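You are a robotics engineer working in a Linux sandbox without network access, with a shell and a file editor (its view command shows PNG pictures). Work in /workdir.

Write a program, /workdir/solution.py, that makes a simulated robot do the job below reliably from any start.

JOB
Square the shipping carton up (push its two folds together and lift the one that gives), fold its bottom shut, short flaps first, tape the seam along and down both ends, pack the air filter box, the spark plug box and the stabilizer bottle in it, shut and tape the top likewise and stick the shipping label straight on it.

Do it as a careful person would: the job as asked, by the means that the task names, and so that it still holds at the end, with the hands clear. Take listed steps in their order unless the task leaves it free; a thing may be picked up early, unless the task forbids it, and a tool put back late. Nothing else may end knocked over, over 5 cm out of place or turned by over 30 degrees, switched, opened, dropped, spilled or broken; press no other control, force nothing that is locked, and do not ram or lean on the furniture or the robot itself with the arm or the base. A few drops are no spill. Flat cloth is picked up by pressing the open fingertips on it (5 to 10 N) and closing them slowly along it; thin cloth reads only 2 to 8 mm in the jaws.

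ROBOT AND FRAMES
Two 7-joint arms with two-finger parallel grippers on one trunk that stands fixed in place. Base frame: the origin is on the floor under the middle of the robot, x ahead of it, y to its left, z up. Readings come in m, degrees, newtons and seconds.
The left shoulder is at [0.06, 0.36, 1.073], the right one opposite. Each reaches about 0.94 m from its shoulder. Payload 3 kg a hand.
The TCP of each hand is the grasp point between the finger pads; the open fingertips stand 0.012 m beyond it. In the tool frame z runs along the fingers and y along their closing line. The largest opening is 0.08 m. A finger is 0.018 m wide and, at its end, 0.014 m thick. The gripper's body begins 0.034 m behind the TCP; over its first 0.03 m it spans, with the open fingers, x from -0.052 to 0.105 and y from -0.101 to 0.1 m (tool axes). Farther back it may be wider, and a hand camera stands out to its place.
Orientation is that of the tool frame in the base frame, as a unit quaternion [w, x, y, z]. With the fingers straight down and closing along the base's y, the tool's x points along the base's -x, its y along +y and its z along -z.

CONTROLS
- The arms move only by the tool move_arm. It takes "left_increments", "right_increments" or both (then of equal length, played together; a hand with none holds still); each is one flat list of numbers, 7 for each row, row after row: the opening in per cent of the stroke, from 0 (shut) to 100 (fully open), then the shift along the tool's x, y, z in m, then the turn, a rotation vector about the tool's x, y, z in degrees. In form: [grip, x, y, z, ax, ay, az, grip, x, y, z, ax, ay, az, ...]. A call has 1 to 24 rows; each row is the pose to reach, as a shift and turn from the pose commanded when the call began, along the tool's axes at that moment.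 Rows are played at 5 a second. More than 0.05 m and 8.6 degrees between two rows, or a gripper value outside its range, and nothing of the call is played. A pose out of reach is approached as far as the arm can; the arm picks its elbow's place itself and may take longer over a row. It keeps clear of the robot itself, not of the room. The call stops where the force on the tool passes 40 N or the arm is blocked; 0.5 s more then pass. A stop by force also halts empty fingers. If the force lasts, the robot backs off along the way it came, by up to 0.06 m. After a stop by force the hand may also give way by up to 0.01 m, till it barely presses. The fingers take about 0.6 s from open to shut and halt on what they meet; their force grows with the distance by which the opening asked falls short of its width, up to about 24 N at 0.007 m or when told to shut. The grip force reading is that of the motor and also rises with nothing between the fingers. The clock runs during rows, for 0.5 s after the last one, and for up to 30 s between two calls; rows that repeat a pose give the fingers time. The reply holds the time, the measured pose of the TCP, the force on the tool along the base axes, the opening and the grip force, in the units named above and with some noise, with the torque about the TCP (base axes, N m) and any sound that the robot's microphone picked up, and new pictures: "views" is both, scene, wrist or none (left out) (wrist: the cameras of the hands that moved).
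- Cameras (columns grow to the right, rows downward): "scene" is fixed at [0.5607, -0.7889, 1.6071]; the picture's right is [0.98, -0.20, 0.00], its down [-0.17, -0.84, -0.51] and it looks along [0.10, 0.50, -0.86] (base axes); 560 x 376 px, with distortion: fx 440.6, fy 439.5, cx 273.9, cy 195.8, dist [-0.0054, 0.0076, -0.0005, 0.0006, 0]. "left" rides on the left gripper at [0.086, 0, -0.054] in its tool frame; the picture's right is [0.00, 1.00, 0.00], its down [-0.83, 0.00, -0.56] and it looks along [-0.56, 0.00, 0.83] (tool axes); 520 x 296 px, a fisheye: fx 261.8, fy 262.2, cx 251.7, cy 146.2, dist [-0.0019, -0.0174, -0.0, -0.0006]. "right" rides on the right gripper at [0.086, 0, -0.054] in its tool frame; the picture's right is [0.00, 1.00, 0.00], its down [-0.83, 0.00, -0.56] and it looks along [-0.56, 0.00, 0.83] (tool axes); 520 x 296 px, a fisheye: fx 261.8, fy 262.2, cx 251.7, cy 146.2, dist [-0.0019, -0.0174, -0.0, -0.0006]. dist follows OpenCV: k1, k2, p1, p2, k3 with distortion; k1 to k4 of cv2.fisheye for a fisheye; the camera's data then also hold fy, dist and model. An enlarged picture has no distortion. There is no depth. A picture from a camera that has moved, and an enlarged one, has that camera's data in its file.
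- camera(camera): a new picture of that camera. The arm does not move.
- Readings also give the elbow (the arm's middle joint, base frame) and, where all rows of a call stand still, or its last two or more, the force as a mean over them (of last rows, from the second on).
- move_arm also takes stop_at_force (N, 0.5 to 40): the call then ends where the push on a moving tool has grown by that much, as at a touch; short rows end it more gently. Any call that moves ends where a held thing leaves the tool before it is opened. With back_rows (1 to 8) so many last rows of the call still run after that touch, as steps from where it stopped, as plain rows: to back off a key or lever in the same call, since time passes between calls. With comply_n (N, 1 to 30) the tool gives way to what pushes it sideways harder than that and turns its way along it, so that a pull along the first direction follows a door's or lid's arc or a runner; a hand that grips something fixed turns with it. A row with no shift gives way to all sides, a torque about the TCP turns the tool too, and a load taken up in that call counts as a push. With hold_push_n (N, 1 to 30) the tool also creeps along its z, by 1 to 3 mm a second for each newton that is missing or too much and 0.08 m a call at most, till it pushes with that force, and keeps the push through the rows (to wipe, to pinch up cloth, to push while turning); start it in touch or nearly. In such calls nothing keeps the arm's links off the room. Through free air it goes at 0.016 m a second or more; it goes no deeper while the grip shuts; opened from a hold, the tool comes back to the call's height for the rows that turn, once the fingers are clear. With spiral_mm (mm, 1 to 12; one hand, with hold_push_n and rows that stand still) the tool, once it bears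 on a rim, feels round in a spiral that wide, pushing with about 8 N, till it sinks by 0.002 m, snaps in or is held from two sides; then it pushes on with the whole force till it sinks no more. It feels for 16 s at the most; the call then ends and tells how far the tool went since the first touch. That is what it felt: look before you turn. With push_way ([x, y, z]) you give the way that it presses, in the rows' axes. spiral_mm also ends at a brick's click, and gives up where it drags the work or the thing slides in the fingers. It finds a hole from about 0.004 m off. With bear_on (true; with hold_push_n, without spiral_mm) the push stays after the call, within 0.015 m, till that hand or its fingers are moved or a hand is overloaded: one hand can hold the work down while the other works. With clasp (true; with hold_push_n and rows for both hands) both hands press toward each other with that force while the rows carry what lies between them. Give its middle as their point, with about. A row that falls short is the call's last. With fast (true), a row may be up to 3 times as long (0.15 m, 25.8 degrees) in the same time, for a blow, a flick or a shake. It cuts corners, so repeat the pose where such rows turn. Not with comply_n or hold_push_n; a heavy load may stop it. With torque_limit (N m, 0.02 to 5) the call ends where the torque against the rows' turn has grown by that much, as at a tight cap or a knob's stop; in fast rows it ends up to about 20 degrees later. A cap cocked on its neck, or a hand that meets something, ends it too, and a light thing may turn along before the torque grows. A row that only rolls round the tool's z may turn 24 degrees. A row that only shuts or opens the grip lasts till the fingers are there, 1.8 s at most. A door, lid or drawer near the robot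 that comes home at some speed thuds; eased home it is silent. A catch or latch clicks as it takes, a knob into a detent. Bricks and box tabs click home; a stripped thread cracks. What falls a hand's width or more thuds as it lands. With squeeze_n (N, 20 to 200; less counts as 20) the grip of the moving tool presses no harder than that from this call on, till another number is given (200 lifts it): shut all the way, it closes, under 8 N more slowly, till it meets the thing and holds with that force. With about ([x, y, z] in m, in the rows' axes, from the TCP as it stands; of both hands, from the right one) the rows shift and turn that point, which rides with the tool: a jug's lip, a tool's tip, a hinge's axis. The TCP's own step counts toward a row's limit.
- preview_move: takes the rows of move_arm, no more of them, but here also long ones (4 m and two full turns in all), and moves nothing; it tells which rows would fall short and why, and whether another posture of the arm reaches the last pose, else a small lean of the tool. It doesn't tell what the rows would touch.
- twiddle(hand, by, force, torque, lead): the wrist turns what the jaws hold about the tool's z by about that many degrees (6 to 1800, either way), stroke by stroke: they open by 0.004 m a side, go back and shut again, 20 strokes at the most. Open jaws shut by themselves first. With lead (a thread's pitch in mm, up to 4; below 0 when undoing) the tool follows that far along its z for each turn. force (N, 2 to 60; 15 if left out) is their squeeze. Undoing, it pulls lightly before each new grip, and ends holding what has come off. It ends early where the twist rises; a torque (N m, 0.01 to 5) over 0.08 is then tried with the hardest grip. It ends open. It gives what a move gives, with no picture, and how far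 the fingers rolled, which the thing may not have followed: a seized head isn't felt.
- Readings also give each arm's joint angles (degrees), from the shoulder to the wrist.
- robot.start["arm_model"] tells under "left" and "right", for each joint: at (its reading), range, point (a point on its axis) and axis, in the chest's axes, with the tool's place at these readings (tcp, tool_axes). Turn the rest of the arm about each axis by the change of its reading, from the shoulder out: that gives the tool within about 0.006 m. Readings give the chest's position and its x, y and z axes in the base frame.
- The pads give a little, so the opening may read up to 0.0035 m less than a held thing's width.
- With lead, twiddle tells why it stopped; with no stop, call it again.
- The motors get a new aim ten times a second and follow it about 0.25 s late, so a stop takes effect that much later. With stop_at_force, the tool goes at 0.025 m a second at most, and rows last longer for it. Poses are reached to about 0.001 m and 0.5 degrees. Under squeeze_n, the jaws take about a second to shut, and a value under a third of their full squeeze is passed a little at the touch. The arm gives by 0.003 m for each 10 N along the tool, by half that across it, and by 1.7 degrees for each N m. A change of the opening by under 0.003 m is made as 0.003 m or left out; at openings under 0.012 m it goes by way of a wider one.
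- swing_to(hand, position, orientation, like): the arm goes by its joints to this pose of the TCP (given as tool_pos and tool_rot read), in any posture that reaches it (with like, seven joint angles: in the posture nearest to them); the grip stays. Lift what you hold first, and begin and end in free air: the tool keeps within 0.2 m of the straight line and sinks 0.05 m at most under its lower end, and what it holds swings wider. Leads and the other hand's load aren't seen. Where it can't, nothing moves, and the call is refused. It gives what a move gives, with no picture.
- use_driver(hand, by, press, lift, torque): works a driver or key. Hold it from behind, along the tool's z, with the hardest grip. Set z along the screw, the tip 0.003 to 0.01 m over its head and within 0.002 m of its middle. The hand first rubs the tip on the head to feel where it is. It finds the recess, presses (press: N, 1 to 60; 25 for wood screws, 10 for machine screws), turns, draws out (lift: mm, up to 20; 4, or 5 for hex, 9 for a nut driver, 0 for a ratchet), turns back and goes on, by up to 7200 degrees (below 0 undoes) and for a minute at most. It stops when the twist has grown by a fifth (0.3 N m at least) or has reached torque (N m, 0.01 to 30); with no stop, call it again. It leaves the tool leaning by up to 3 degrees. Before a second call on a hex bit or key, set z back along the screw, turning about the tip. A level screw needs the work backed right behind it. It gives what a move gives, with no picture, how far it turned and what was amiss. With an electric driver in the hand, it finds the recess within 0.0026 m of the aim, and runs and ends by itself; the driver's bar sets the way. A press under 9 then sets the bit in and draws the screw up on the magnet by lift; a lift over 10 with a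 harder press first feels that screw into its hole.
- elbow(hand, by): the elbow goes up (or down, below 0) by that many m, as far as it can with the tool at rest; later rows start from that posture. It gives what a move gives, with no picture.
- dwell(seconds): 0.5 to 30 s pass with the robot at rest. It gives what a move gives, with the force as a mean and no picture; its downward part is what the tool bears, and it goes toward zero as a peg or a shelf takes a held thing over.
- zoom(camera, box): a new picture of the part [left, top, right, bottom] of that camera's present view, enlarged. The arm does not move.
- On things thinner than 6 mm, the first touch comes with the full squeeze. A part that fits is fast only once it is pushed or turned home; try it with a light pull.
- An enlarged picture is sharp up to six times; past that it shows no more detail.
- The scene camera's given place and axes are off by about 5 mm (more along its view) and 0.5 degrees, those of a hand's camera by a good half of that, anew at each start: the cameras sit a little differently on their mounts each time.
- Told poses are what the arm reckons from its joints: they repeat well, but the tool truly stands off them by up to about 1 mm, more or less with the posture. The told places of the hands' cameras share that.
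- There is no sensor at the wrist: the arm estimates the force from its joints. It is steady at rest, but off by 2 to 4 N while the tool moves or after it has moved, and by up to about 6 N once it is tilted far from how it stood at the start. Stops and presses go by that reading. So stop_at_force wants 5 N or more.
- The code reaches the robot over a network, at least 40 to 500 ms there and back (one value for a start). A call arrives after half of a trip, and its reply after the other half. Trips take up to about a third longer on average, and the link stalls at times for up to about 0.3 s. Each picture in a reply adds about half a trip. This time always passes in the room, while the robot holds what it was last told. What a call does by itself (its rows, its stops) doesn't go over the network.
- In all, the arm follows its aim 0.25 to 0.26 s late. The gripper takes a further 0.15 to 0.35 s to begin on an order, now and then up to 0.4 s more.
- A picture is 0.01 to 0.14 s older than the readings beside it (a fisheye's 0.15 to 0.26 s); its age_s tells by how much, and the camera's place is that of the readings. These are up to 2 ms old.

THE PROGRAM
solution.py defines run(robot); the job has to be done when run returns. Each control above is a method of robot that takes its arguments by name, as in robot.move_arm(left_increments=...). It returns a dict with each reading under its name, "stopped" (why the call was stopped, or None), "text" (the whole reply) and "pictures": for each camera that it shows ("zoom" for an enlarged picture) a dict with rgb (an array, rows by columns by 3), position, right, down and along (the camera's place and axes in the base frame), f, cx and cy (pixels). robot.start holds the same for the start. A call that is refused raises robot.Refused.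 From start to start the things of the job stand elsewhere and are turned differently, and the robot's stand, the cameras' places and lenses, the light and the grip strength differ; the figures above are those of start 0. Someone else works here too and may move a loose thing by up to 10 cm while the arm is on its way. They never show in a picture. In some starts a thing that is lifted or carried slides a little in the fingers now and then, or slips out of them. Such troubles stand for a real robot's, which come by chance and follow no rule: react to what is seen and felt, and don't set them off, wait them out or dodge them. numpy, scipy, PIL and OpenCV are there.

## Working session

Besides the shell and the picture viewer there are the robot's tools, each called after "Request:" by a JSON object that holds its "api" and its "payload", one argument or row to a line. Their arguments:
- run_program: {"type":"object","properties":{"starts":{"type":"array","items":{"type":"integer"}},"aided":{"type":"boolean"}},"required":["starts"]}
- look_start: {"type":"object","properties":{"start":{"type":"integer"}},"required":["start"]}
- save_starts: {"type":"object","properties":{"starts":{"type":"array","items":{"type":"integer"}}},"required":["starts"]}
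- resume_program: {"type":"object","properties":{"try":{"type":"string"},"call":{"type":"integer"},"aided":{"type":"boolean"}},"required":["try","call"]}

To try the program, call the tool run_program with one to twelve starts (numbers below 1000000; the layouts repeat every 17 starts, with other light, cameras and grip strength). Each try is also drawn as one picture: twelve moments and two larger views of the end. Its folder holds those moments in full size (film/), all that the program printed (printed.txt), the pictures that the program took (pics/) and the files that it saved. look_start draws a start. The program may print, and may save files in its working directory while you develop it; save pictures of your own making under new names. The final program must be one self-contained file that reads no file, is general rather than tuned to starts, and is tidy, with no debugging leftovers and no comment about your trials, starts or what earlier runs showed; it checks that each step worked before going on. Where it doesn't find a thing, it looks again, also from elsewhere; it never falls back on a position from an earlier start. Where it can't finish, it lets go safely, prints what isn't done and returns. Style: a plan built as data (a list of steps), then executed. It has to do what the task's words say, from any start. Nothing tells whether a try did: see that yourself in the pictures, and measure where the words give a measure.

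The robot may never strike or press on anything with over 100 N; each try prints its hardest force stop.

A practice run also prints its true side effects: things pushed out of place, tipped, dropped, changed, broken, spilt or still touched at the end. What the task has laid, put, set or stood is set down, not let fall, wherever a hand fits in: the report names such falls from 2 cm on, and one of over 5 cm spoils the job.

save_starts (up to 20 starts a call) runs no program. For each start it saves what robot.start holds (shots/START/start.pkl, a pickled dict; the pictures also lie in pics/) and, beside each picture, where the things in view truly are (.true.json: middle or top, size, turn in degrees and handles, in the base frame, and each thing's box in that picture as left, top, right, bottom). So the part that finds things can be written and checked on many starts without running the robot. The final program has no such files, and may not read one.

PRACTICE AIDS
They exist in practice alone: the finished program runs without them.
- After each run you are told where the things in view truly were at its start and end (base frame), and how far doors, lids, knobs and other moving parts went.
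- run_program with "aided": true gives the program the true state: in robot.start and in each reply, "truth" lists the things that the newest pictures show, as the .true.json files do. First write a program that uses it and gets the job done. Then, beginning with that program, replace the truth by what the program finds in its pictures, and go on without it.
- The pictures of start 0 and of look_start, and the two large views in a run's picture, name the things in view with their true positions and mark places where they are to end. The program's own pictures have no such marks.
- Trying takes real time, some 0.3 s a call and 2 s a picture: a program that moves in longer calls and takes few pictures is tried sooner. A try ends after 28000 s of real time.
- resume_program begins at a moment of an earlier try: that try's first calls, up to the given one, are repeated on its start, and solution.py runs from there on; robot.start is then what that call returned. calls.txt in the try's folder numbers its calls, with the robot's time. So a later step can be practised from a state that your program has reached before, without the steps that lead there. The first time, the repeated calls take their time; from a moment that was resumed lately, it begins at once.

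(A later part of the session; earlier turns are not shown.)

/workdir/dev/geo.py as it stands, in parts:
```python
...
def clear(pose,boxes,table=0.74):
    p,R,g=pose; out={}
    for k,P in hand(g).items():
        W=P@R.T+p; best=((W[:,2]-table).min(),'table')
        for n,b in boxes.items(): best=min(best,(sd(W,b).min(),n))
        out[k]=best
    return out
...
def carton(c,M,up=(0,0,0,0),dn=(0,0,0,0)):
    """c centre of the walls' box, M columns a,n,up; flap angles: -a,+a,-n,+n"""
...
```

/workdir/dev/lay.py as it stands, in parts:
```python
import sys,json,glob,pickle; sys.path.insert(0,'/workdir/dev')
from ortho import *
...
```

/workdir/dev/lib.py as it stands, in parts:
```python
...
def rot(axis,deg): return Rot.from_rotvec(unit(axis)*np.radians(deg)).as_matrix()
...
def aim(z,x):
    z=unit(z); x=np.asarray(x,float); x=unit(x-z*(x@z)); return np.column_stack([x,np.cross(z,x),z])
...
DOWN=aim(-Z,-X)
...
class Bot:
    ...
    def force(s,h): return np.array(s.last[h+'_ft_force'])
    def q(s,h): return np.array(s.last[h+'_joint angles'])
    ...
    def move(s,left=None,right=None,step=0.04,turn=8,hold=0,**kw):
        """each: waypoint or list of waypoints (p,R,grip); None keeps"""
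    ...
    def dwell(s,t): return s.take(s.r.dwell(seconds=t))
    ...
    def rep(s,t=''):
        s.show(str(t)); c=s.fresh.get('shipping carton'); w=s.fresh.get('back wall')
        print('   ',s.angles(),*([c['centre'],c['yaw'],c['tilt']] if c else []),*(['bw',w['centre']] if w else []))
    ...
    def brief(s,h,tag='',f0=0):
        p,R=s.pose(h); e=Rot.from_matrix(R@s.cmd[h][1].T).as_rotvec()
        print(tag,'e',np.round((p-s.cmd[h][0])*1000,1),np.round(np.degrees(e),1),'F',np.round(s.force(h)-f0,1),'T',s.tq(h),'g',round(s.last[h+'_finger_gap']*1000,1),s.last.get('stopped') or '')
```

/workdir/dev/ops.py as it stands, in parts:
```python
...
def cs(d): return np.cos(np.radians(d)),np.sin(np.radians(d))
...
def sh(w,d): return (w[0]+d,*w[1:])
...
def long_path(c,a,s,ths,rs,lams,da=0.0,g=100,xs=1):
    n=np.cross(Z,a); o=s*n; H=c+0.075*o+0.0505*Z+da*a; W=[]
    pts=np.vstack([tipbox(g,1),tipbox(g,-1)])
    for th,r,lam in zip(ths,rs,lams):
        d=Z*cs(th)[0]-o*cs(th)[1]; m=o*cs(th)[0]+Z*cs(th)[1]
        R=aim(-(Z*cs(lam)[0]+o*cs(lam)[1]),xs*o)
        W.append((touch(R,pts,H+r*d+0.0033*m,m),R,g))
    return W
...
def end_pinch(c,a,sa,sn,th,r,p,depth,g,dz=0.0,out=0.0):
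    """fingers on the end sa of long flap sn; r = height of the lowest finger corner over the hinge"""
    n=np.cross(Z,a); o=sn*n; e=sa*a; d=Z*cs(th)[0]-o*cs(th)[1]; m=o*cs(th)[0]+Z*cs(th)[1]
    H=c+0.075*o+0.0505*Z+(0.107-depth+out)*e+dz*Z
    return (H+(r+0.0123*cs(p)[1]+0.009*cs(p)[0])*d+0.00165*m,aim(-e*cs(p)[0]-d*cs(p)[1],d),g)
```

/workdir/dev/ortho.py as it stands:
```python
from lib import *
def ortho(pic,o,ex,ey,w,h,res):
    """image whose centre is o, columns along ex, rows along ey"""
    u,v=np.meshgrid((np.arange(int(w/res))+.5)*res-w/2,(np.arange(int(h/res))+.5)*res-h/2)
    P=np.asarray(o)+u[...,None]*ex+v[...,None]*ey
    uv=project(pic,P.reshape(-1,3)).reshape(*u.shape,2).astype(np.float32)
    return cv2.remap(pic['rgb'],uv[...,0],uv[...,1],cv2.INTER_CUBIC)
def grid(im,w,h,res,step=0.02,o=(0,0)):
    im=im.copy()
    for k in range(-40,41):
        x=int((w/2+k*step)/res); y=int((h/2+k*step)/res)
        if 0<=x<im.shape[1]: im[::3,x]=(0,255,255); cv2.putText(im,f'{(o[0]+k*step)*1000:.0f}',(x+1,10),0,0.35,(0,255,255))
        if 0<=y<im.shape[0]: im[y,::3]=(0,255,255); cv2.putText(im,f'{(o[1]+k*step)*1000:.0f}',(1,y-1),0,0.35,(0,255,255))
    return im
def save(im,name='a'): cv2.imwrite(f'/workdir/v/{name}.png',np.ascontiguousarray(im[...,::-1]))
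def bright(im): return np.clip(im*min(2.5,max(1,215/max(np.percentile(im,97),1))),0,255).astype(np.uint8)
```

View /workdir/v/a.png

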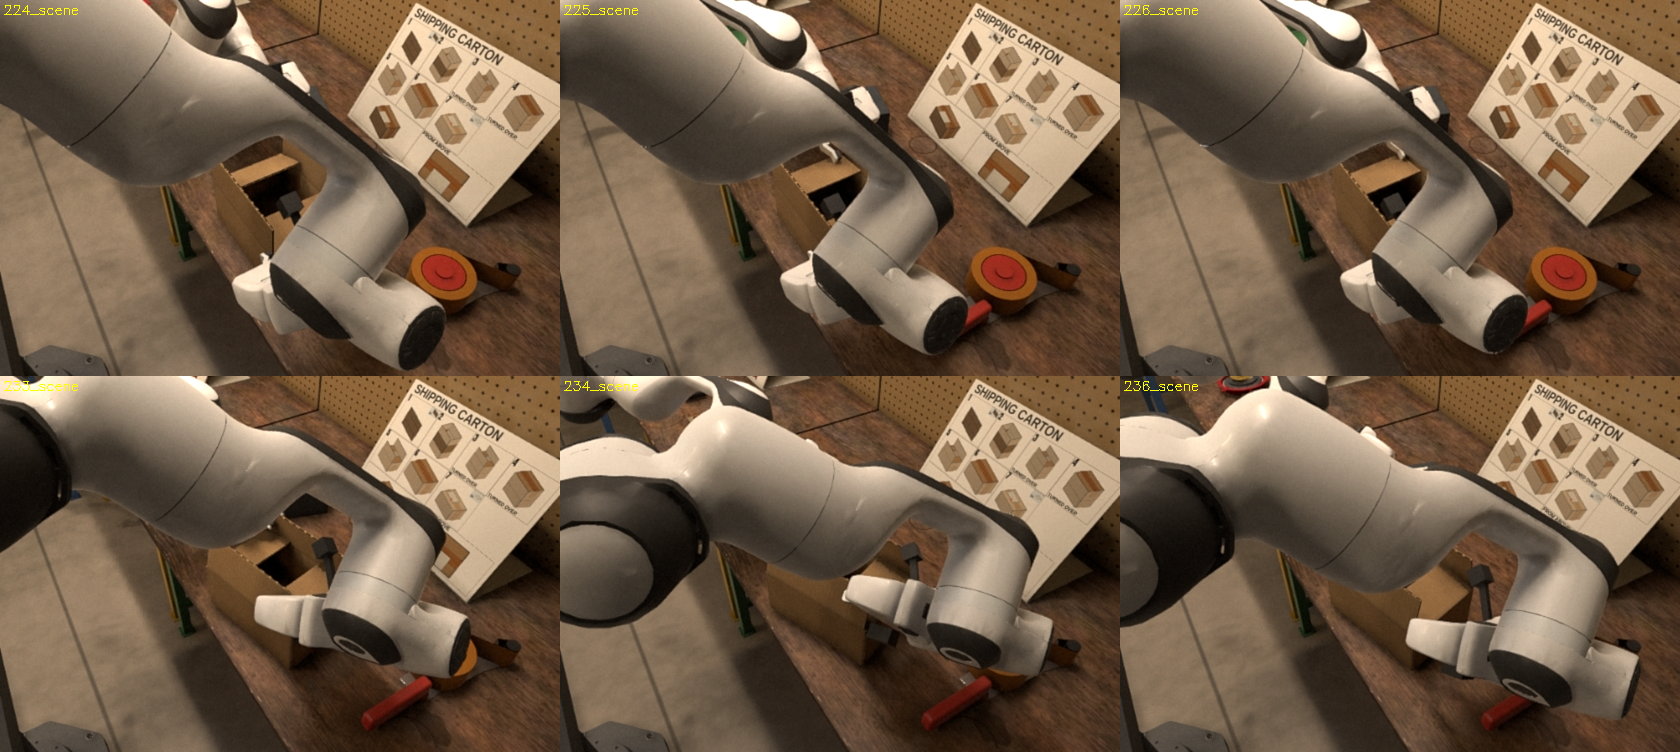

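```bash
cd /workdir
cat >> dev/ops.py <<'E'
def top_pinch(c,yaw,sn,th,g,dz=0.0,back=0.0,depth=0.014,xs=-1):
    a=rot(Z,yaw)@X; o=sn*np.cross(Z,a); d=Z*cs(th)[0]-o*cs(th)[1]; m=o*cs(th)[0]+Z*cs(th)[1]
    return (c+0.075*o+(0.0505+dz)*Z+(0.076-depth+back)*d+0.00165*m,aim(-d,xs*a),g)
E
cat > solution.py <<'E'
import sys,time; sys.path.insert(0,'/workdir/dev')
from ops import *
def run(robot):
    b=Bot(robot); b.grip={'left':100,'right':100}
    c=np.array([0.660,-0.250,0.7922]); a=-Y
    def W(*L): return dict(left=[end_pinch(c,a,-1,1,th,r,30,0.011,g,out=o) for th,r,g,o in L],right=[end_pinch(c,a,1,-1,th,r,30,0.011,g,out=o) for th,r,g,o in L])
    b.move(left=(b.cmd['left'][0]+0.06*Z+0.08*Y,None),right=(b.cmd['right'][0]+0.06*Z-0.08*Y,None))
    b.move(**W((0,0.06,45,0.06),(0,0.04,45,0.04)),hold=1)
    b.move(**W((0,0.03,45,0.0),(0,0.002,45,0)),step=0.01,hold=1)
    b.move(**W((0,0.002,0,0)),hold=4,views='wrist'); b.rep('shut')
    b.move(**W(*[(t,0.002,0,0) for t in(10,20,30,38)]),turn=4,hold=1,views='wrist'); b.rep(38)
    b.move(**W((46,0.002,0,0)),turn=3,hold=1,views='wrist'); b.rep(46); print(b.q('left'),b.q('right'))
    b.dwell(10)
    b.move(**W(*[(t,0.002,0,0) for t in(38,30,22)]),turn=4,hold=1,views='wrist'); b.rep(22)
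    b.move(**W(*[(22,0.002,40,0)]*4,(22,0.03,40,0),(22,0.04,40,0.06)),step=0.02,hold=1,views='wrist'); b.rep('free')
    c0=c; y0=-90; c1=np.array([0.68,-0.25,0.7922]); y1=0; th=22
    b.move(left=[(b.cmd['left'][0]+0.1*Z+0.05*Y,None),(np.array([0.55,0.05,1.08]),DOWN)],right=[(b.cmd['right'][0]+0.12*Z,None),top_pinch(c0,y0,-1,th,40,back=0.06)],views='wrist'); b.rep('above'); print(b.q('right'))
    b.move(right=[top_pinch(c0,y0,-1,th,40)]*2+[top_pinch(c0,y0,-1,th,0)]*5+[top_pinch(c0,y0,-1,th,0,0.003)],step=0.02)
    b.move(right=[top_pinch(c0+(c1-c0)*f,y0+(y1-y0)*f,-1,th,0,0.003) for f in np.linspace(0,1,11)]+[top_pinch(c1,y1,-1,th,0)],turn=5,hold=1)
    b.move(right=[top_pinch(c1,y1,-1,th,40)]*3+[top_pinch(c1,y1,-1,th,40,back=0.06)],hold=1,views='both'); b.rep('free'); print(b.q('right'))
    a=X
    ths=[15,25,30,40,50,60,70,76]; rs=np.interp(ths,[0,76],[.06,.05]); lams=np.interp(ths,[0,76],[50,40])
    L=long_path(c1,a,1,ths,rs,lams); Rr=long_path(c1,a,-1,ths,rs,lams)
    b.move(left=[sh(L[0],0.04*Y+0.1*Z),sh(L[0],0.02*Y)],right=[sh(Rr[0],-0.04*Y+0.1*Z),sh(Rr[0],-0.02*Y)],hold=1)
    for i in(1,2,3,5,7):
        b.move(left=L[i],right=Rr[i],step=0.005,hold=1,views='wrist'); b.rep(ths[i])
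        if abs(b.force('left')[1])>25: break
    b.move(left=sh(L[-1],0.08*Y+0.08*Z),right=sh(Rr[-1],-0.08*Y+0.08*Z),step=0.02,hold=2,views='both'); b.rep('free')
E
```

```text
(no output)
```

Request:
{"api": "resume_program", "payload": {
  "try": "047_start14",
  "call": 161,
  "aided": true
}}

```text
start 14: the program ran to its end; ended at 455 s after 20 calls; force stops 0; side effects: none; picture: runs/050_start14/film.png
truly, at the start (base frame, m): shipping carton middle [0.665, -0.193, 0.742], turned -93.0 degrees; air filter box middle [0.626, 0.103, 0.756], turned 55.0 degrees; shipping carton inside top [0.62, -0.191, 0.818], turned -93.0 degrees; spark plug box middle [0.751, 0.049, 0.753], turned 20.0 degrees; stabilizer bottle middle [0.834, 0.151, 0.779], turned 73.0 degrees; shipping label middle [0.865, 0.033, 0.815], turned -108.0 degrees; shipping carton back bottom flap middle [0.568, -0.338, 0.751], turned to 0.0 degrees (shut 90.0, open 0.0); shipping carton front bottom flap middle [0.576, -0.189, 0.742], turned to 0.0 degrees (shut 90.0, open 0.0); shipping carton left bottom flap middle [0.581, -0.154, 0.748], turned to 0.0 degrees (shut 90.0, open 0.0); shipping carton back wall middle [0.657, -0.343, 0.751], turned to 178.0 degrees (shut 90.0, open 0.0); shipping carton right bottom flap middle [0.571, -0.374, 0.744], turned to -0.0 degrees (shut 90.0, open 0.0); shipping carton left wall middle [0.666, -0.158, 0.748], turned to 2.0 degrees (shut 90.0, open 0.0); shipping carton right wall middle [0.655, -0.378, 0.744], turned to 2.0 degrees (shut 90.0, open 0.0); shipping carton back top flap middle [0.746, -0.347, 0.751], turned to 0.0 degrees (shut 90.0, open 0.0); shipping carton front top flap middle [0.753, -0.198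, 0.742], turned to 0.0 degrees (shut 90.0, open 0.0); shipping carton left top flap middle [0.751, -0.162, 0.748], turned to 0.0 degrees (shut 90.0, open 0.0)
truly, at the end (base frame, m): shipping carton middle [0.684, -0.172, 0.792], turned 0.0 degrees; air filter box middle [0.626, 0.103, 0.756], turned 55.0 degrees; spark plug box middle [0.751, 0.049, 0.753], turned 20.0 degrees; stabilizer bottle middle [0.834, 0.151, 0.779], turned 73.0 degrees; shipping label middle [0.865, 0.033, 0.815], turned -108.0 degrees; shipping carton front top flap middle [0.684, -0.193, 0.875], turned to 33.6 degrees (shut 90.0, open 0.0); shipping carton back top flap middle [0.684, -0.305, 0.875], turned to 34.1 degrees (shut 90.0, open 0.0); shipping carton back wall middle [0.684, -0.326, 0.792], turned to 90.1 degrees (shut 90.0, open 0.0); shipping carton left top flap middle [0.61, -0.249, 0.842], turned to 85.1 degrees (shut 90.0, open 0.0); shipping carton right top flap middle [0.758, -0.249, 0.842], turned to 85.2 degrees (shut 90.0, open 0.0); shipping carton left wall middle [0.572, -0.25, 0.792], turned to 89.9 degrees (shut 90.0, open 0.0); red tape gun middle [0.801, -0.509, 0.769], turned 1.0 degrees; label feeder middle [0.889, 0.025, 0.777], turned -108.0 degrees; carton leaflet middle [1.103, -0.222, 0.873], turned -93.0 degrees
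truly, parts that move: shipping carton back bottom flap turns from 90 (shut) to 0 (open) degrees: 0 at the start, 0 to 90.1 on the way, 90 at the end; shipping carton front bottom flap turns from 90 (shut) to 0 (open) degrees: 0 at the start, 0 to 90.1 on the way, 90 at the end; shipping carton left bottom flap turns from 90 (shut) to 0 (open) degrees: 0 at the start, 0 to 89.8 on the way, 89.8 at the end; shipping carton back wall turns from 90 (shut) to 0 (open) degrees: 178 at the start, 90.1 to 178 on the way, 90.1 at the end; shipping carton right bottom flap turns from 90 (shut) to 0 (open) degrees: -0 at the start, -0 to 89.8 on the way, 89.7 at the end; shipping carton left wall turns from 90 (shut) to 0 (open) degrees: 2 at the start, 2 to 89.9 on the way, 89.9 at the end; shipping carton right wall turns from 90 (shut) to 0 (open) degrees: 2 at the start, 2 to 89.9 on the way, 89.8 at the end; shipping carton back top flap turns from 90 (shut) to 0 (open) degrees: 0 at the start, -0.1 to 72.3 on the way, 34.1 at the end
1 | l [ 0.7309 -0.1535  0.8589] e1/1 F[2.9 3.7 4.2] g3.3 | r [ 0.5893 -0.3465  0.8588] e1/0 F[-0.7 -1.1  5.8] g3.3
    bbf=90 btf=22 bw=90 fbf=90 ftf=22 lbf=90 ltf=90 lw=90 rbf=90 rtf=92 rw=90 [0.737, -0.251, 0.792] -90.0 90 bw [0.583, -0.251, 0.792]
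free t=425.7 | l [ 0.7163 -0.0939  0.8934] e0/0 F[1.5 1.6 0.6] g32.3 | r [ 0.6042 -0.4064  0.8933] e1/0 F[1.1 0.  3. ] g32.3
    bbf=90 btf=20 bw=90 fbf=90 ftf=21 lbf=90 ltf=82 lw=90 rbf=90 rtf=82 rw=90 [0.739, -0.243, 0.792] -85.0 90 bw [0.586, -0.257, 0.792]
above t=429.6 | l [0.5506 0.0511 1.0799] e1/0 F[ 1.3  1.1 -0.7] g32.3 | r [ 0.6294 -0.2498  0.9564] e0/0 F[-0.4 -0.1  0.7] g32.3
    bbf=90 btf=20 bw=90 fbf=90 ftf=21 ltf=82 lw=90 rbf=90 rtf=82 rw=90 [0.739, -0.243, 0.792] -85.0 90 bw [0.586, -0.257, 0.792]
[ 33.4  27.8 -27.5  98.   14.8  79.8  90.4]
free t=440.4 | l [0.5507 0.0504 1.0803] e1/0 F[ 1.9  0.2 -1. ] g32.3 | r [ 0.6802 -0.2807  0.9563] e0/0 F[ 0.6  0.1 -0.3] g31.9
    bbf=90 btf=16 bw=90 fbf=90 ftf=21 ltf=82 lw=90 rbf=90 rtf=82 rw=90 [0.686, -0.168, 0.792] -1.0 90 bw [0.684, -0.322, 0.792]
[ 31.6  24.4 -21.3 105.  -15.6  57.6  20.5]
25 t=446.6 | l [ 0.6822 -0.1776  0.8993] e4/0 F[0.8 9.1 2.7] g79.6 | r [ 0.6806 -0.3219  0.8983] e3/0 F[ 1.3 -6.   3.9] g80.0
    bbf=90 btf=22 bw=90 ftf=22 ltf=83 lw=90 rtf=82 [0.684, -0.172, 0.792] 0.0 90 bw [0.685, -0.326, 0.792]
30 t=447.6 | l [ 0.6826 -0.1798  0.8984] e7/1 F[-0.3 12.   5. ] g79.6 | r [ 0.6804 -0.3203  0.897 ] e6/0 F[ 1.1 -8.6  4.8] g80.0
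    bbf=90 btf=24 bw=90 ftf=25 ltf=83 lw=90 rtf=83 [0.684, -0.172, 0.792] 0.0 90 bw [0.685, -0.326, 0.792]
40 t=449.1 | l [ 0.6817 -0.1921  0.8922] e3/1 F[0.6 5.6 1.5] g79.6 | r [ 0.6798 -0.3084  0.8911] e3/0 F[-0.8 -5.8  3.6] g80.0
    bbf=90 btf=38 bw=90 ftf=38 ltf=86 lw=90 rtf=86 [0.683, -0.172, 0.792] 0.0 90 bw [0.684, -0.326, 0.792]
60 t=450.9 | l [ 0.6822 -0.2127  0.888 ] e5/0 F[0.9 8.1 2.5] g79.5 | r [ 0.6807 -0.2871  0.8873] e4/0 F[ 0.3 -8.4  5.2] g80.0
    btf=57 bw=90 fbf=90 ftf=56 ltf=88 lw=90 rtf=88 [0.684, -0.172, 0.792] 0.0 90 bw [0.685, -0.326, 0.792]
76 t=452.3 | l [ 0.682  -0.2198  0.8765] e4/0 F[3.7 5.  4.9] g79.3 | r [ 0.6803 -0.28    0.8755] e3/0 F[ 1.6 -4.7  7.2] g80.0
    btf=72 bw=90 ftf=71 ltf=88 lw=90 rtf=89 [0.684, -0.173, 0.792] 0.0 90 bw [0.685, -0.326, 0.792]
free t=454.6 | l [ 0.6803 -0.1414  0.9529] e1/0 F[1.1 2.2 1.4] g79.6 | r [ 0.68   -0.3579  0.9527] e1/0 F[0.3 1.1 1.3] g80.0
    btf=34 bw=90 ftf=34 ltf=85 lw=90 rtf=85 [0.684, -0.172, 0.792] 0.0 90 bw [0.684, -0.326, 0.792]
```

```bash
cd /workdir; cat runs/050_start14/printed.txt | head -18
```

```text
shut t=405.0 | l [ 0.737  -0.1532  0.8593] e1/0 F[0.3 2.8 4.3] g3.3 | r [ 0.583  -0.3464  0.859 ] e1/0 F[-0.5 -1.7  2.6] g3.3
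    bbf=90 btf=-0 bw=90 fbf=90 ftf=-0 lbf=90 ltf=77 lw=90 rbf=90 rtf=80 rw=90 [0.737, -0.25, 0.792] -90.0 90 bw [0.583, -0.25, 0.792]
38 t=408.1 | l [ 0.7268 -0.1527  0.8567] e1/1 F[2.5 5.4 1.6] g3.4 | r [ 0.5935 -0.3473  0.8561] e1/1 F[-0.6 -4.3  2.5] g3.4
    bbf=90 btf=37 bw=90 fbf=90 ftf=36 lbf=90 ltf=102 lw=90 rbf=90 rtf=103 rw=90 [0.737, -0.25, 0.793] -90.0 90 bw [0.583, -0.251, 0.793]
46 t=409.5 | l [ 0.7252 -0.1521  0.8557] e2/3 F[4.3 3.5 3.4] g3.6 | r [ 0.5953 -0.3468  0.8562] e1/3 F[-3.9 -3.   4.9] g3.9
    bbf=90 btf=40 bw=90 fbf=90 ftf=41 lbf=90 ltf=106 lw=90 rbf=90 rtf=108 rw=90 [0.737, -0.249, 0.792] -89.0 90 bw [0.584, -0.251, 0.793]
[-1.3 80.6 64.9 75.  46.7 -1.  12.3] [  4.6  45.2 -24.1  97.7  58.6 103.2  71.1]
22 t=422.1 | l [ 0.7309 -0.1535  0.8589] e1/1 F[2.9 3.7 4.2] g3.3 | r [ 0.5893 -0.3465  0.8588] e1/0 F[-0.7 -1.1  5.8] g3.3
    bbf=90 btf=22 bw=90 fbf=90 ftf=22 lbf=90 ltf=90 lw=90 rbf=90 rtf=92 rw=90 [0.737, -0.251, 0.792] -90.0 90 bw [0.583, -0.251, 0.792]
free t=425.7 | l [ 0.7163 -0.0939  0.8934] e0/0 F[1.5 1.6 0.6] g32.3 | r [ 0.6042 -0.4064  0.8933] e1/0 F[1.1 0.  3. ] g32.3
    bbf=90 btf=20 bw=90 fbf=90 ftf=21 lbf=90 ltf=82 lw=90 rbf=90 rtf=82 rw=90 [0.739, -0.243, 0.792] -85.0 90 bw [0.586, -0.257, 0.792]
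above t=429.6 | l [0.5506 0.0511 1.0799] e1/0 F[ 1.3  1.1 -0.7] g32.3 | r [ 0.6294 -0.2498  0.9564] e0/0 F[-0.4 -0.1  0.7] g32.3
    bbf=90 btf=20 bw=90 fbf=90 ftf=21 ltf=82 lw=90 rbf=90 rtf=82 rw=90 [0.739, -0.243, 0.792] -85.0 90 bw [0.586, -0.257, 0.792]
[ 33.4  27.8 -27.5  98.   14.8  79.8  90.4]
free t=440.4 | l [0.5507 0.0504 1.0803] e1/0 F[ 1.9  0.2 -1. ] g32.3 | r [ 0.6802 -0.2807  0.9563] e0/0 F[ 0.6  0.1 -0.3] g31.9
    bbf=90 btf=16 bw=90 fbf=90 ftf=21 ltf=82 lw=90 rbf=90 rtf=82 rw=90 [0.686, -0.168, 0.792] -1.0 90 bw [0.684, -0.322, 0.792]
[ 31.6  24.4 -21.3 105.  -15.6  57.6  20.5]
25 t=446.6 | l [ 0.6822 -0.1776  0.8993] e4/0 F[0.8 9.1 2.7] g79.6 | r [ 0.6806 -0.3219  0.8983] e3/0 F[ 1.3 -6.   3.9] g80.0
```

```bash
cd /workdir
cat > /tmp/t2.py <<'E'
import sys; sys.path.insert(0,'/workdir/dev')
from ops import *
from geo import *
a=-Y; n=X; c=np.array([0.0,0,0.7922]); M=np.column_stack([a,n,Z])
for out in(0,-8,-15):
  B=carton(c,M,up=(0,0,out,out),dn=None); B={k:v for k,v in B.items() if k in('wn-1','wn1','U2','U3')}
  for ph in(0,10,15,20,25,30,35,40,45):
    R=aim(X*cs(ph)[1]-Z*cs(ph)[0],X); res=[]
    for x in np.arange(-0.03,0.066,0.004):
        zb=None
        for z in np.arange(0.90,0.76,-0.004):
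            cl=clear((np.array([x,0,z]),R,70),B); m=min(v[0] for v in cl.values())
            if m<0.002: break
            zb=z
        if zb: res.append((round(zb,3),round(x,3),min(cl,key=lambda k:cl[k][0])))
    res.sort(); print(out,ph,[(float(r[0]),float(r[1]),r[2]) for r in res[:4]],'x=.02',[float(r[0]) for r in res if abs(r[1]-0.018)<1e-3],'x=.034',[float(r[0]) for r in res if abs(r[1]-0.034)<1e-3])
E
time python3 /tmp/t2.py
```

```text
0 0 [(0.832, 0.038, 'cam'), (0.832, 0.042, 'cam'), (0.832, 0.046, 'cam'), (0.836, 0.034, 'cam')] x=.02 [0.844] x=.034 [0.836]
0 10 [(0.828, 0.046, 'cam'), (0.828, 0.054, 'cam'), (0.828, 0.058, 'cam'), (0.832, 0.034, 'cam')] x=.02 [0.836] x=.034 [0.832]
0 15 [(0.828, 0.046, 'cam'), (0.828, 0.05, 'cam'), (0.828, 0.054, 'cam'), (0.828, 0.058, 'cam')] x=.02 [0.844] x=.034 [0.832]
0 20 [(0.828, 0.034, 'cam'), (0.828, 0.038, 'cam'), (0.828, 0.042, 'cam'), (0.828, 0.046, 'cam')] x=.02 [0.84] x=.034 [0.828]
0 25 [(0.824, 0.042, 'cam'), (0.824, 0.046, 'cam'), (0.824, 0.05, 'cam'), (0.824, 0.054, 'cam')] x=.02 [0.84] x=.034 [0.836]
0 30 [(0.824, 0.05, 'cam'), (0.824, 0.054, 'cam'), (0.824, 0.058, 'cam'), (0.832, 0.03, 'cam')] x=.02 [0.852] x=.034 [0.832]
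0 35 [(0.82, 0.058, 'cam'), (0.828, 0.046, 'cam'), (0.828, 0.05, 'cam'), (0.828, 0.054, 'cam')] x=.02 [0.884] x=.034 [0.852]
0 40 [(0.836, 0.058, 'wrist'), (0.84, 0.054, 'wrist'), (0.844, 0.05, 'wrist'), (0.852, 0.042, 'wrist')] x=.02 [0.892] x=.034 [0.86]
0 45 [(0.856, 0.054, 'wrist'), (0.864, 0.046, 'wrist'), (0.864, 0.05, 'wrist'), (0.868, 0.026, 'wrist')] x=.02 [] x=.034 [0.88]
-8 0 [(0.832, 0.05, 'cam'), (0.832, 0.054, 'cam'), (0.836, 0.042, 'cam'), (0.836, 0.046, 'cam')] x=.02 [0.848] x=.034 [0.84]
-8 10 [(0.828, 0.058, 'cam'), (0.828, 0.062, 'cam'), (0.832, -0.014, 'cam'), (0.832, 0.042, 'cam')] x=.02 [0.852] x=.034 [0.836]
-8 15 [(0.824, -0.006, 'cam'), (0.828, 0.05, 'cam'), (0.828, 0.054, 'cam'), (0.828, 0.058, 'cam')] x=.02 [0.848] x=.034 [0.84]
-8 20 [(0.82, 0.002, 'wrist'), (0.824, 0.058, 'cam'), (0.828, 0.042, 'cam'), (0.828, 0.046, 'cam')] x=.02 [0.844] x=.034 [0.84]
-8 25 [(0.824, 0.014, 'cam'), (0.824, 0.05, 'cam'), (0.824, 0.054, 'cam'), (0.824, 0.058, 'cam')] x=.02 [0.84] x=.034 [0.836]
-8 30 [(0.82, 0.058, 'cam'), (0.832, 0.018, 'wrist'), (0.832, 0.022, 'wrist'), (0.832, 0.026, 'cam')] x=.02 [0.832] x=.034 [0.832]
-8 35 [(0.828, 0.038, 'cam'), (0.828, 0.042, 'cam'), (0.828, 0.046, 'cam'), (0.828, 0.05, 'cam')] x=.02 [0.856] x=.034 [0.836]
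-8 40 [(0.824, 0.058, 'cam'), (0.828, 0.05, 'wrist'), (0.828, 0.054, 'wrist'), (0.836, 0.046, 'wrist')] x=.02 [0.868] x=.034 [0.852]
-8 45 [(0.848, 0.05, 'wrist'), (0.848, 0.054, 'wrist'), (0.848, 0.058, 'tip'), (0.856, 0.046, 'wrist')] x=.02 [0.872] x=.034 [0.868]
-15 0 [(0.82, -0.026, 'box'), (0.832, 0.05, 'cam'), (0.832, 0.054, 'cam'), (0.832, 0.058, 'cam')] x=.02 [0.86] x=.034 [0.84]
-15 10 [(0.808, -0.014, 'box'), (0.812, -0.01, 'cam'), (0.824, -0.018, 'box'), (0.828, -0.006, 'cam')] x=.02 [0.852] x=.034 [0.844]
-15 15 [(0.796, -0.006, 'box'), (0.804, -0.002, 'cam'), (0.812, -0.01, 'box'), (0.82, 0.002, 'cam')] x=.02 [0.848] x=.034 [0.844]
-15 20 [(0.796, 0.002, 'wrist'), (0.796, 0.006, 'cam'), (0.808, -0.002, 'box'), (0.812, 0.01, 'cam')] x=.02 [0.84] x=.034 [0.84]
-15 25 [(0.8, 0.014, 'wrist'), (0.808, 0.01, 'wrist'), (0.808, 0.018, 'cam'), (0.816, 0.006, 'wrist')] x=.02 [0.808] x=.034 [0.836]
-15 30 [(0.804, 0.026, 'wrist'), (0.812, 0.022, 'wrist'), (0.82, 0.018, 'wrist'), (0.82, 0.03, 'cam')] x=.02 [0.82] x=.034 [0.832]
-15 35 [(0.816, 0.034, 'wrist'), (0.816, 0.038, 'cam'), (0.824, 0.03, 'wrist'), (0.824, 0.054, 'cam')] x=.02 [0.84] x=.034 [0.816]
-15 40 [(0.82, 0.05, 'wrist'), (0.824, 0.054, 'cam'), (0.824, 0.058, 'cam'), (0.828, 0.042, 'wrist')] x=.02 [0.86] x=.034 [0.84]
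-15 45 [(0.836, 0.054, 'wrist'), (0.84, 0.05, 'wrist'), (0.848, 0.042, 'wrist'), (0.848, 0.046, 'wrist')] x=.02 [0.876] x=.034 [0.856]
real	0m11.104s
user	0m11.065s
sys	0m0.089s
```

```bash
cd /workdir; cat > /tmp/t3.py <<'E'
import sys; sys.path.insert(0,'/workdir/dev')
from ops import *
from geo import *
a=-Y; n=X; c=np.array([0.0,0,0.7922]); M=np.column_stack([a,n,Z])
B=carton(c,M,up=(0,0,0,0),dn=None)
for rho in(0,10,15,20,25,30,35):
  for ph in(10,20,28):
    R=rot(X,rho)@aim(X*cs(ph)[1]-Z*cs(ph)[0],X); res=[]
    for y in np.arange(-0.01,0.08,0.005):
      best=None
      for x in(0.03,0.036,0.042):
        zb=None
        for z in np.arange(0.87,0.80,-0.004):
            cl=clear((np.array([x,y,z]),R,82),B); m=min(v[0] for v in cl.values())
            if m<0.002: break
            zb=z
        if zb and (best is None or zb<best[0]): best=(zb,x)
      if best: res.append(f"{y*1000:.0f}:{best[0]*1000:.0f}@{best[1]*1000:.0f}")
    print(rho,ph,' '.join(res))
E
time python3 /tmp/t3.py
```

```text
0 10 -5:830@42 0:830@42 5:830@42
0 20 -5:830@36 0:830@36 5:830@36
0 28 -5:834@30 0:834@30 5:834@30
10 10 5:858@30 10:834@36 15:834@36 20:870@30
10 20 5:858@30 10:830@36 15:862@30
10 28 5:858@30 10:838@30 15:870@30
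15 10 10:866@30 15:846@30 20:834@42 25:866@30 30:866@30 35:866@30 40:870@30 45:870@30 50:870@30 55:870@30
15 20 10:866@30 15:846@30 20:854@30 25:870@30 30:870@30 35:870@30
15 28 10:866@30 15:846@30 20:866@30
20 10 20:858@30 25:842@30 30:858@30 35:858@30 40:862@30 45:862@30 50:862@30 55:866@30
20 20 20:858@30 25:842@36 30:862@30 35:862@30 40:866@30 45:866@30 50:866@30 55:870@30
20 28 20:858@30 25:858@30 30:866@30 35:866@30 40:870@30 45:870@30
25 10 25:870@30 30:858@30 35:850@30 40:854@30 45:854@30 50:858@30 55:858@30
25 20 25:870@30 30:858@30 35:854@30 40:858@30 45:858@30 50:862@30 55:862@30
25 28 25:870@30 30:858@30 35:858@30 40:862@30 45:862@30 50:866@30 55:870@30
30 10 35:870@30 40:862@30 45:854@30 50:850@30 55:850@30 60:854@30
30 20 35:870@30 40:862@30 45:854@36 50:854@36 55:854@36 60:858@30
30 28 35:870@30 40:862@30 45:854@30 50:858@30 55:862@30
35 10 50:866@30 55:858@30 60:850@30
35 20 50:866@30 55:858@36 60:850@36
35 28 50:866@30 55:858@30 60:858@30
real	0m6.439s
user	0m6.522s
sys	0m0.048s
```

```bash
cd /workdir; cat dev/lay.py; python3 dev/lay.py | cut -c1-330
```

```text
import sys,json,glob,pickle; sys.path.insert(0,'/workdir/dev')
from ortho import *
def truth(n):
    T={}
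    for f in glob.glob(f'/workdir/shots/{n}/pics/*.true.json'):
        d=json.load(open(f))
        for x in (d if isinstance(d,list) else d['things']): T[x['name'].replace('shipping carton ','')]=x
    return T
if __name__=='__main__':
  ims=[]
  for n in range(17):
    T=truth(n); p=loadpic(f'/workdir/shots/{n}/pics/000_scene'); res=0.0028; o=np.array([0.8,-0.2,0.745])
    im=bright(ortho(p,o,-Y,-X,1.12,0.72,res)).copy()
    px=lambda P:(int((0.56-(P[1]-o[1]))/res),int((0.36-(P[0]-o[0]))/res))
    s=f'{n:2d}'
    for k,col in(('air filter box',(0,128,255)),('spark plug box',(255,255,0)),('stabilizer bottle',(0,255,0)),('label feeder',(255,0,255)),('red tape gun',(255,0,0)),('shipping label',(255,255,255)),('shipping carton',(0,255,255))):
        if k not in T: s+=f' | {k[:3]} --'; continue
        t=T[k]; c=np.array(t['centre']); a=rot(Z,t['yaw'])@X; m=np.cross(Z,a); sz=t['size']
        if k=='shipping carton': c=c+0.075*a; sz=[0.37,0.253]
        cv2.polylines(im,[np.array([px(c+a*i*sz[0]/2+m*j*sz[1]/2) for i,j in((1,1),(1,-1),(-1,-1),(-1,1))])],True,col,1)
        s+=f" | {k.split()[-1][:3] if 'ship' in k or 'gun' in k else k[:3]} {c[0]*1000:.0f},{c[1]*1000:.0f},{t['yaw']:.0f}"
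    for x in(0.6,0.8): im[px((x,0))[1],::4]=255
    for y in(0,-0.4): im[::4,px((0,y))[0]]=255
    cv2.putText(im,str(n),(3,18),0,0.7,(255,255,0),2); ims.append(im); print(s)
  ims+= [ims[0]*0]*3
  save(np.vstack([np.hstack(ims[i:i+4]) for i in range(0,20,4)]))
 0 | air 607,-70,-45 | spa 814,-211,-126 | sta 684,96,-14 | lab 751,-86,-94 | red -- | lab 725,-84,-94 | car 651,-391,-74
 1 | air 647,80,89 | spa 762,9,80 | sta 728,122,100 | lab 892,67,-92 | red -- | lab 866,68,-92 | car 710,-296,-74
 2 | air 671,218,-23 | spa 742,-15,-103 | sta 620,-55,-74 | lab 865,70,-73 | red -- | lab 840,63,-73 | car 745,-296,-87
 3 | air 668,95,-101 | spa 765,59,130 | sta 778,201,17 | lab -- | red -- | lab 900,75,-90 | car 760,-255,-90
 4 | air 696,-135,172 | spa 712,63,16 | sta 631,-30,-91 | lab -- | red -- | lab 829,-72,-114 | car 730,-430,-77
 5 | air 601,70,82 | spa 604,-158,-117 | sta 753,154,19 | lab 772,21,-66 | red -- | lab 748,11,-66 | car 754,-329,-94
 6 | air 638,186,140 | spa 739,68,-42 | sta 746,226,20 | lab -- | red -- | lab 850,75,-90 | car 738,-259,-98
 7 | air 677,-52,-168 | spa 717,-132,-174 | sta 655,86,89 | lab 902,-14,-94 | red -- | lab 876,-12,-94 | car 751,-389,-94
 8 | air 781,136,147 | spa 687,17,-120 | sta 896,199,-169 | lab -- | red -- | lab 902,42,-87 | car 691,-250,-83
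 9 | air 688,-75,94 | spa 920,-175,-134 | sta 676,45,-7 | lab -- | red -- | lab 790,17,-82 | car 716,-388,-73
10 | air 805,106,30 | spa 739,-17,-20 | sta 670,96,-91 | lab -- | red -- | lab 850,-25,-90 | car 710,-355,-90
11 | air 619,-6,-98 | spa 728,9,105 | sta 730,100,-145 | lab 875,121,-62 | red -- | lab 852,109,-62 | car 765,-347,-90
12 | air 631,18,40 | spa 736,9,86 | sta 810,176,-146 | lab 856,41,-90 | red -- | lab 830,41,-90 | car 652,-295,-93
13 | air 641,86,139 | spa 743,155,82 | sta 605,204,166 | lab -- | red -- | lab 903,78,-116 | shi --
14 | air 626,103,55 | spa 751,49,20 | sta 834,151,73 | lab -- | red -- | lab 865,33,-108 | car 661,-268,-93
15 | air 661,-83,178 | spa 756,88,1 | sta 617,-5,87 | lab 817,-78,-84 | red -- | lab 792,-81,-84 | car 687,-350,-83
16 | air 631,77,-9 | spa 626,-32,-31 | sta 760,157,-172 | lab 876,25,-90 | red -- | lab 850,25,-90 | car 710,-305,-90
```

```bash
cd /workdir; cat dev/ortho.py; ls v
```

```text
from lib import *
def ortho(pic,o,ex,ey,w,h,res):
    """image whose centre is o, columns along ex, rows along ey"""
    u,v=np.meshgrid((np.arange(int(w/res))+.5)*res-w/2,(np.arange(int(h/res))+.5)*res-h/2)
    P=np.asarray(o)+u[...,None]*ex+v[...,None]*ey
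    uv=project(pic,P.reshape(-1,3)).reshape(*u.shape,2).astype(np.float32)
    return cv2.remap(pic['rgb'],uv[...,0],uv[...,1],cv2.INTER_CUBIC)
def grid(im,w,h,res,step=0.02,o=(0,0)):
    im=im.copy()
    for k in range(-40,41):
        x=int((w/2+k*step)/res); y=int((h/2+k*step)/res)
        if 0<=x<im.shape[1]: im[::3,x]=(0,255,255); cv2.putText(im,f'{(o[0]+k*step)*1000:.0f}',(x+1,10),0,0.35,(0,255,255))
        if 0<=y<im.shape[0]: im[y,::3]=(0,255,255); cv2.putText(im,f'{(o[1]+k*step)*1000:.0f}',(1,y-1),0,0.35,(0,255,255))
    return im
def save(im,name='a'): cv2.imwrite(f'/workdir/v/{name}.png',np.ascontiguousarray(im[...,::-1]))
def bright(im): return np.clip(im*min(2.5,max(1,215/max(np.percentile(im,97),1))),0,255).astype(np.uint8)
a.png
b.png
m0.png
m1.png
```

View /workdir/v/a.png

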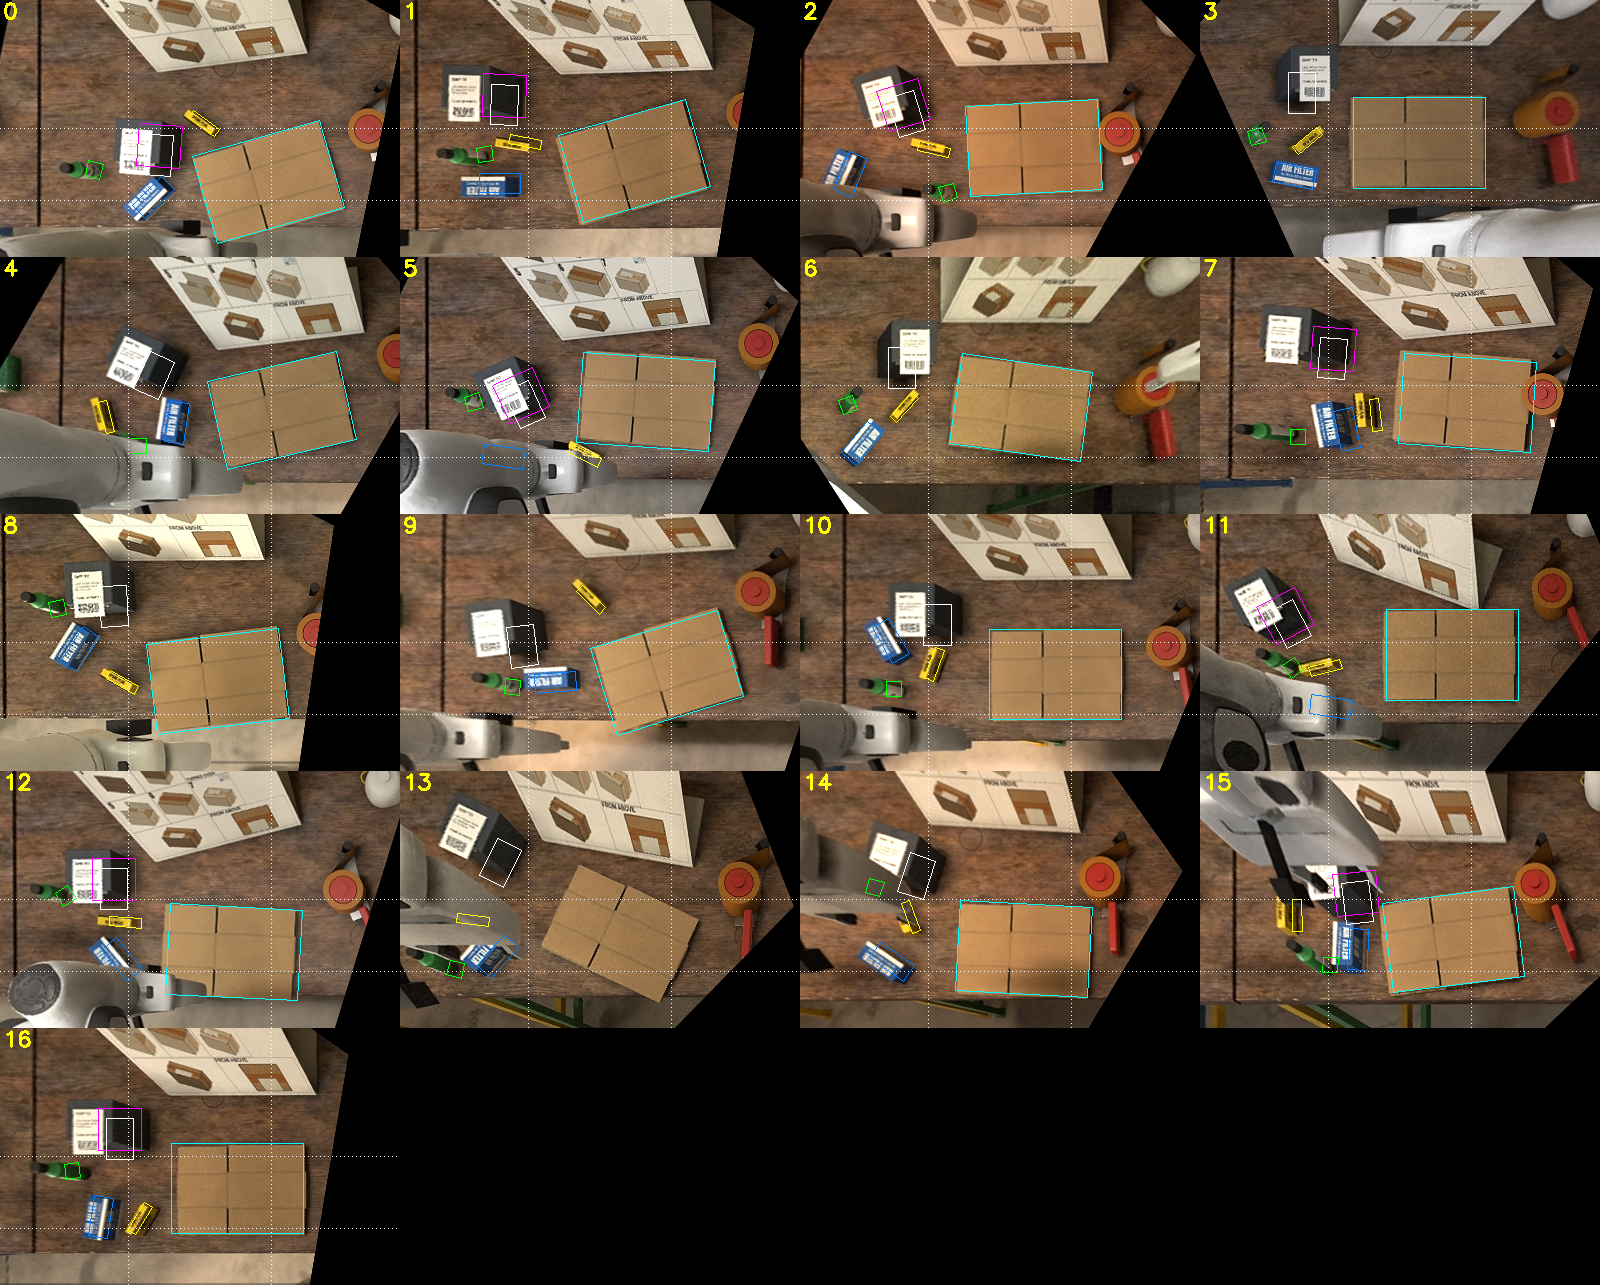

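```bash
cd /workdir; cat >> dev/ops.py <<'E'
def box_grasp(top,yaw,along,delta,dz=0.002):
    """x of the tool points to the gripped end; delta = camera-down pitch"""
    u=rot(Z,yaw)@X
    return (np.array(top)+along*u+dz*Z,aim(-u*cs(delta)[1]-Z*cs(delta)[0],u))
def drop_pose(c,w,x,s,z,ph,rho):
    l=np.cross(Z,w); return (np.array([c[0],c[1],z])+x*w+s*l,rot(w,rho)@aim(w*cs(ph)[1]-Z*cs(ph)[0],w))
E
cat > solution.py <<'E'
import sys,time; sys.path.insert(0,'/workdir/dev')
from ops import *
def run(robot):
    b=Bot(robot); b.grip={'left':50,'right':100}
    c=np.array([0.660,-0.249,0.7922]); w=-X
    def up(p,R,g=None,z=1.0): return (np.array([p[0],p[1],z]),R,g)
    def pick(h,p,R,g):
        b.move(**{h:[up(*b.cmd[h],z=1.04),up(p,R,g,1.0),(p+0.05*Z,R,g)]},hold=1,views='wrist')
        b.move(**{h:(p,R,g)},step=0.015,hold=1); b.move(**{h:(p,R,0)},hold=4); b.brief(h,'gripped'); print(b.q(h))
        b.move(**{h:[(p+0.03*Z,R,0),up(p,R,0,1.04)]},step=0.03,views='both'); b.brief(h,'lifted')
    def pack(p,R,g):
        b.move(right=[up(p,R,0,1.04),(p+0.04*Z,R,0)],hold=1,views='both'); b.brief('right','over'); print(b.q('right'))
        b.move(right=(p,R,0),step=0.01,stop_at_force=6,views='both'); b.brief('right','down'); print(b.cmd['right'][0]-p)
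        p=b.cmd['right'][0]
        b.move(right=(p,R,g),hold=6,views='wrist'); b.move(right=up(p,R,g,1.04),step=0.02,views='both')
        b.rep('packed'); print([(k,v['centre'],v['yaw'],v['tilt']) for k,v in b.fresh.items() if k[:3] in('air','spa','sta')])
    b.move(left=[(b.cmd['left'][0]+[0,0.1,0.08],None,100),(np.array([0.55,0.4,1.05]),DOWN)])
    pick('right',*box_grasp([0.626,0.103,0.772],55+180,0.0475,24),95)
    pack(*drop_pose(c,w,0.034,0.025,0.842,13,20),85)
    b.move(right=(np.array([0.55,-0.35,1.08]),DOWN,100))
    R=aim(-Z,-X); pick('left',np.array([0.834,0.151,0.81]),R,80)
    b.move(left=[(np.array([0.62,0.12,1.0]),R,0),(np.array([0.62,0.12,0.83]),R,0)]); b.move(left=(np.array([0.62,0.12,0.8095]),R,0),step=0.008,hold=1); b.move(left=(None,None,80),hold=4)
    b.move(left=[(np.array([0.62,0.12,1.0]),R,80),(np.array([0.55,0.45,1.05]),DOWN)],views='both')
    pick('right',*box_grasp([0.751,0.049,0.766],20+180,0.035,-10),70)
    pack(*drop_pose(c,w,0.034,-0.025,0.845,13,-20),55)
    pick('right',np.array([0.62,0.12,0.822]),aim(-Z*cs(15)[0]-X*cs(15)[1],-X),70)
    pack(*drop_pose(c,w,0.04,0,0.830,15,0),60)
E
```

```text
(no output)
```

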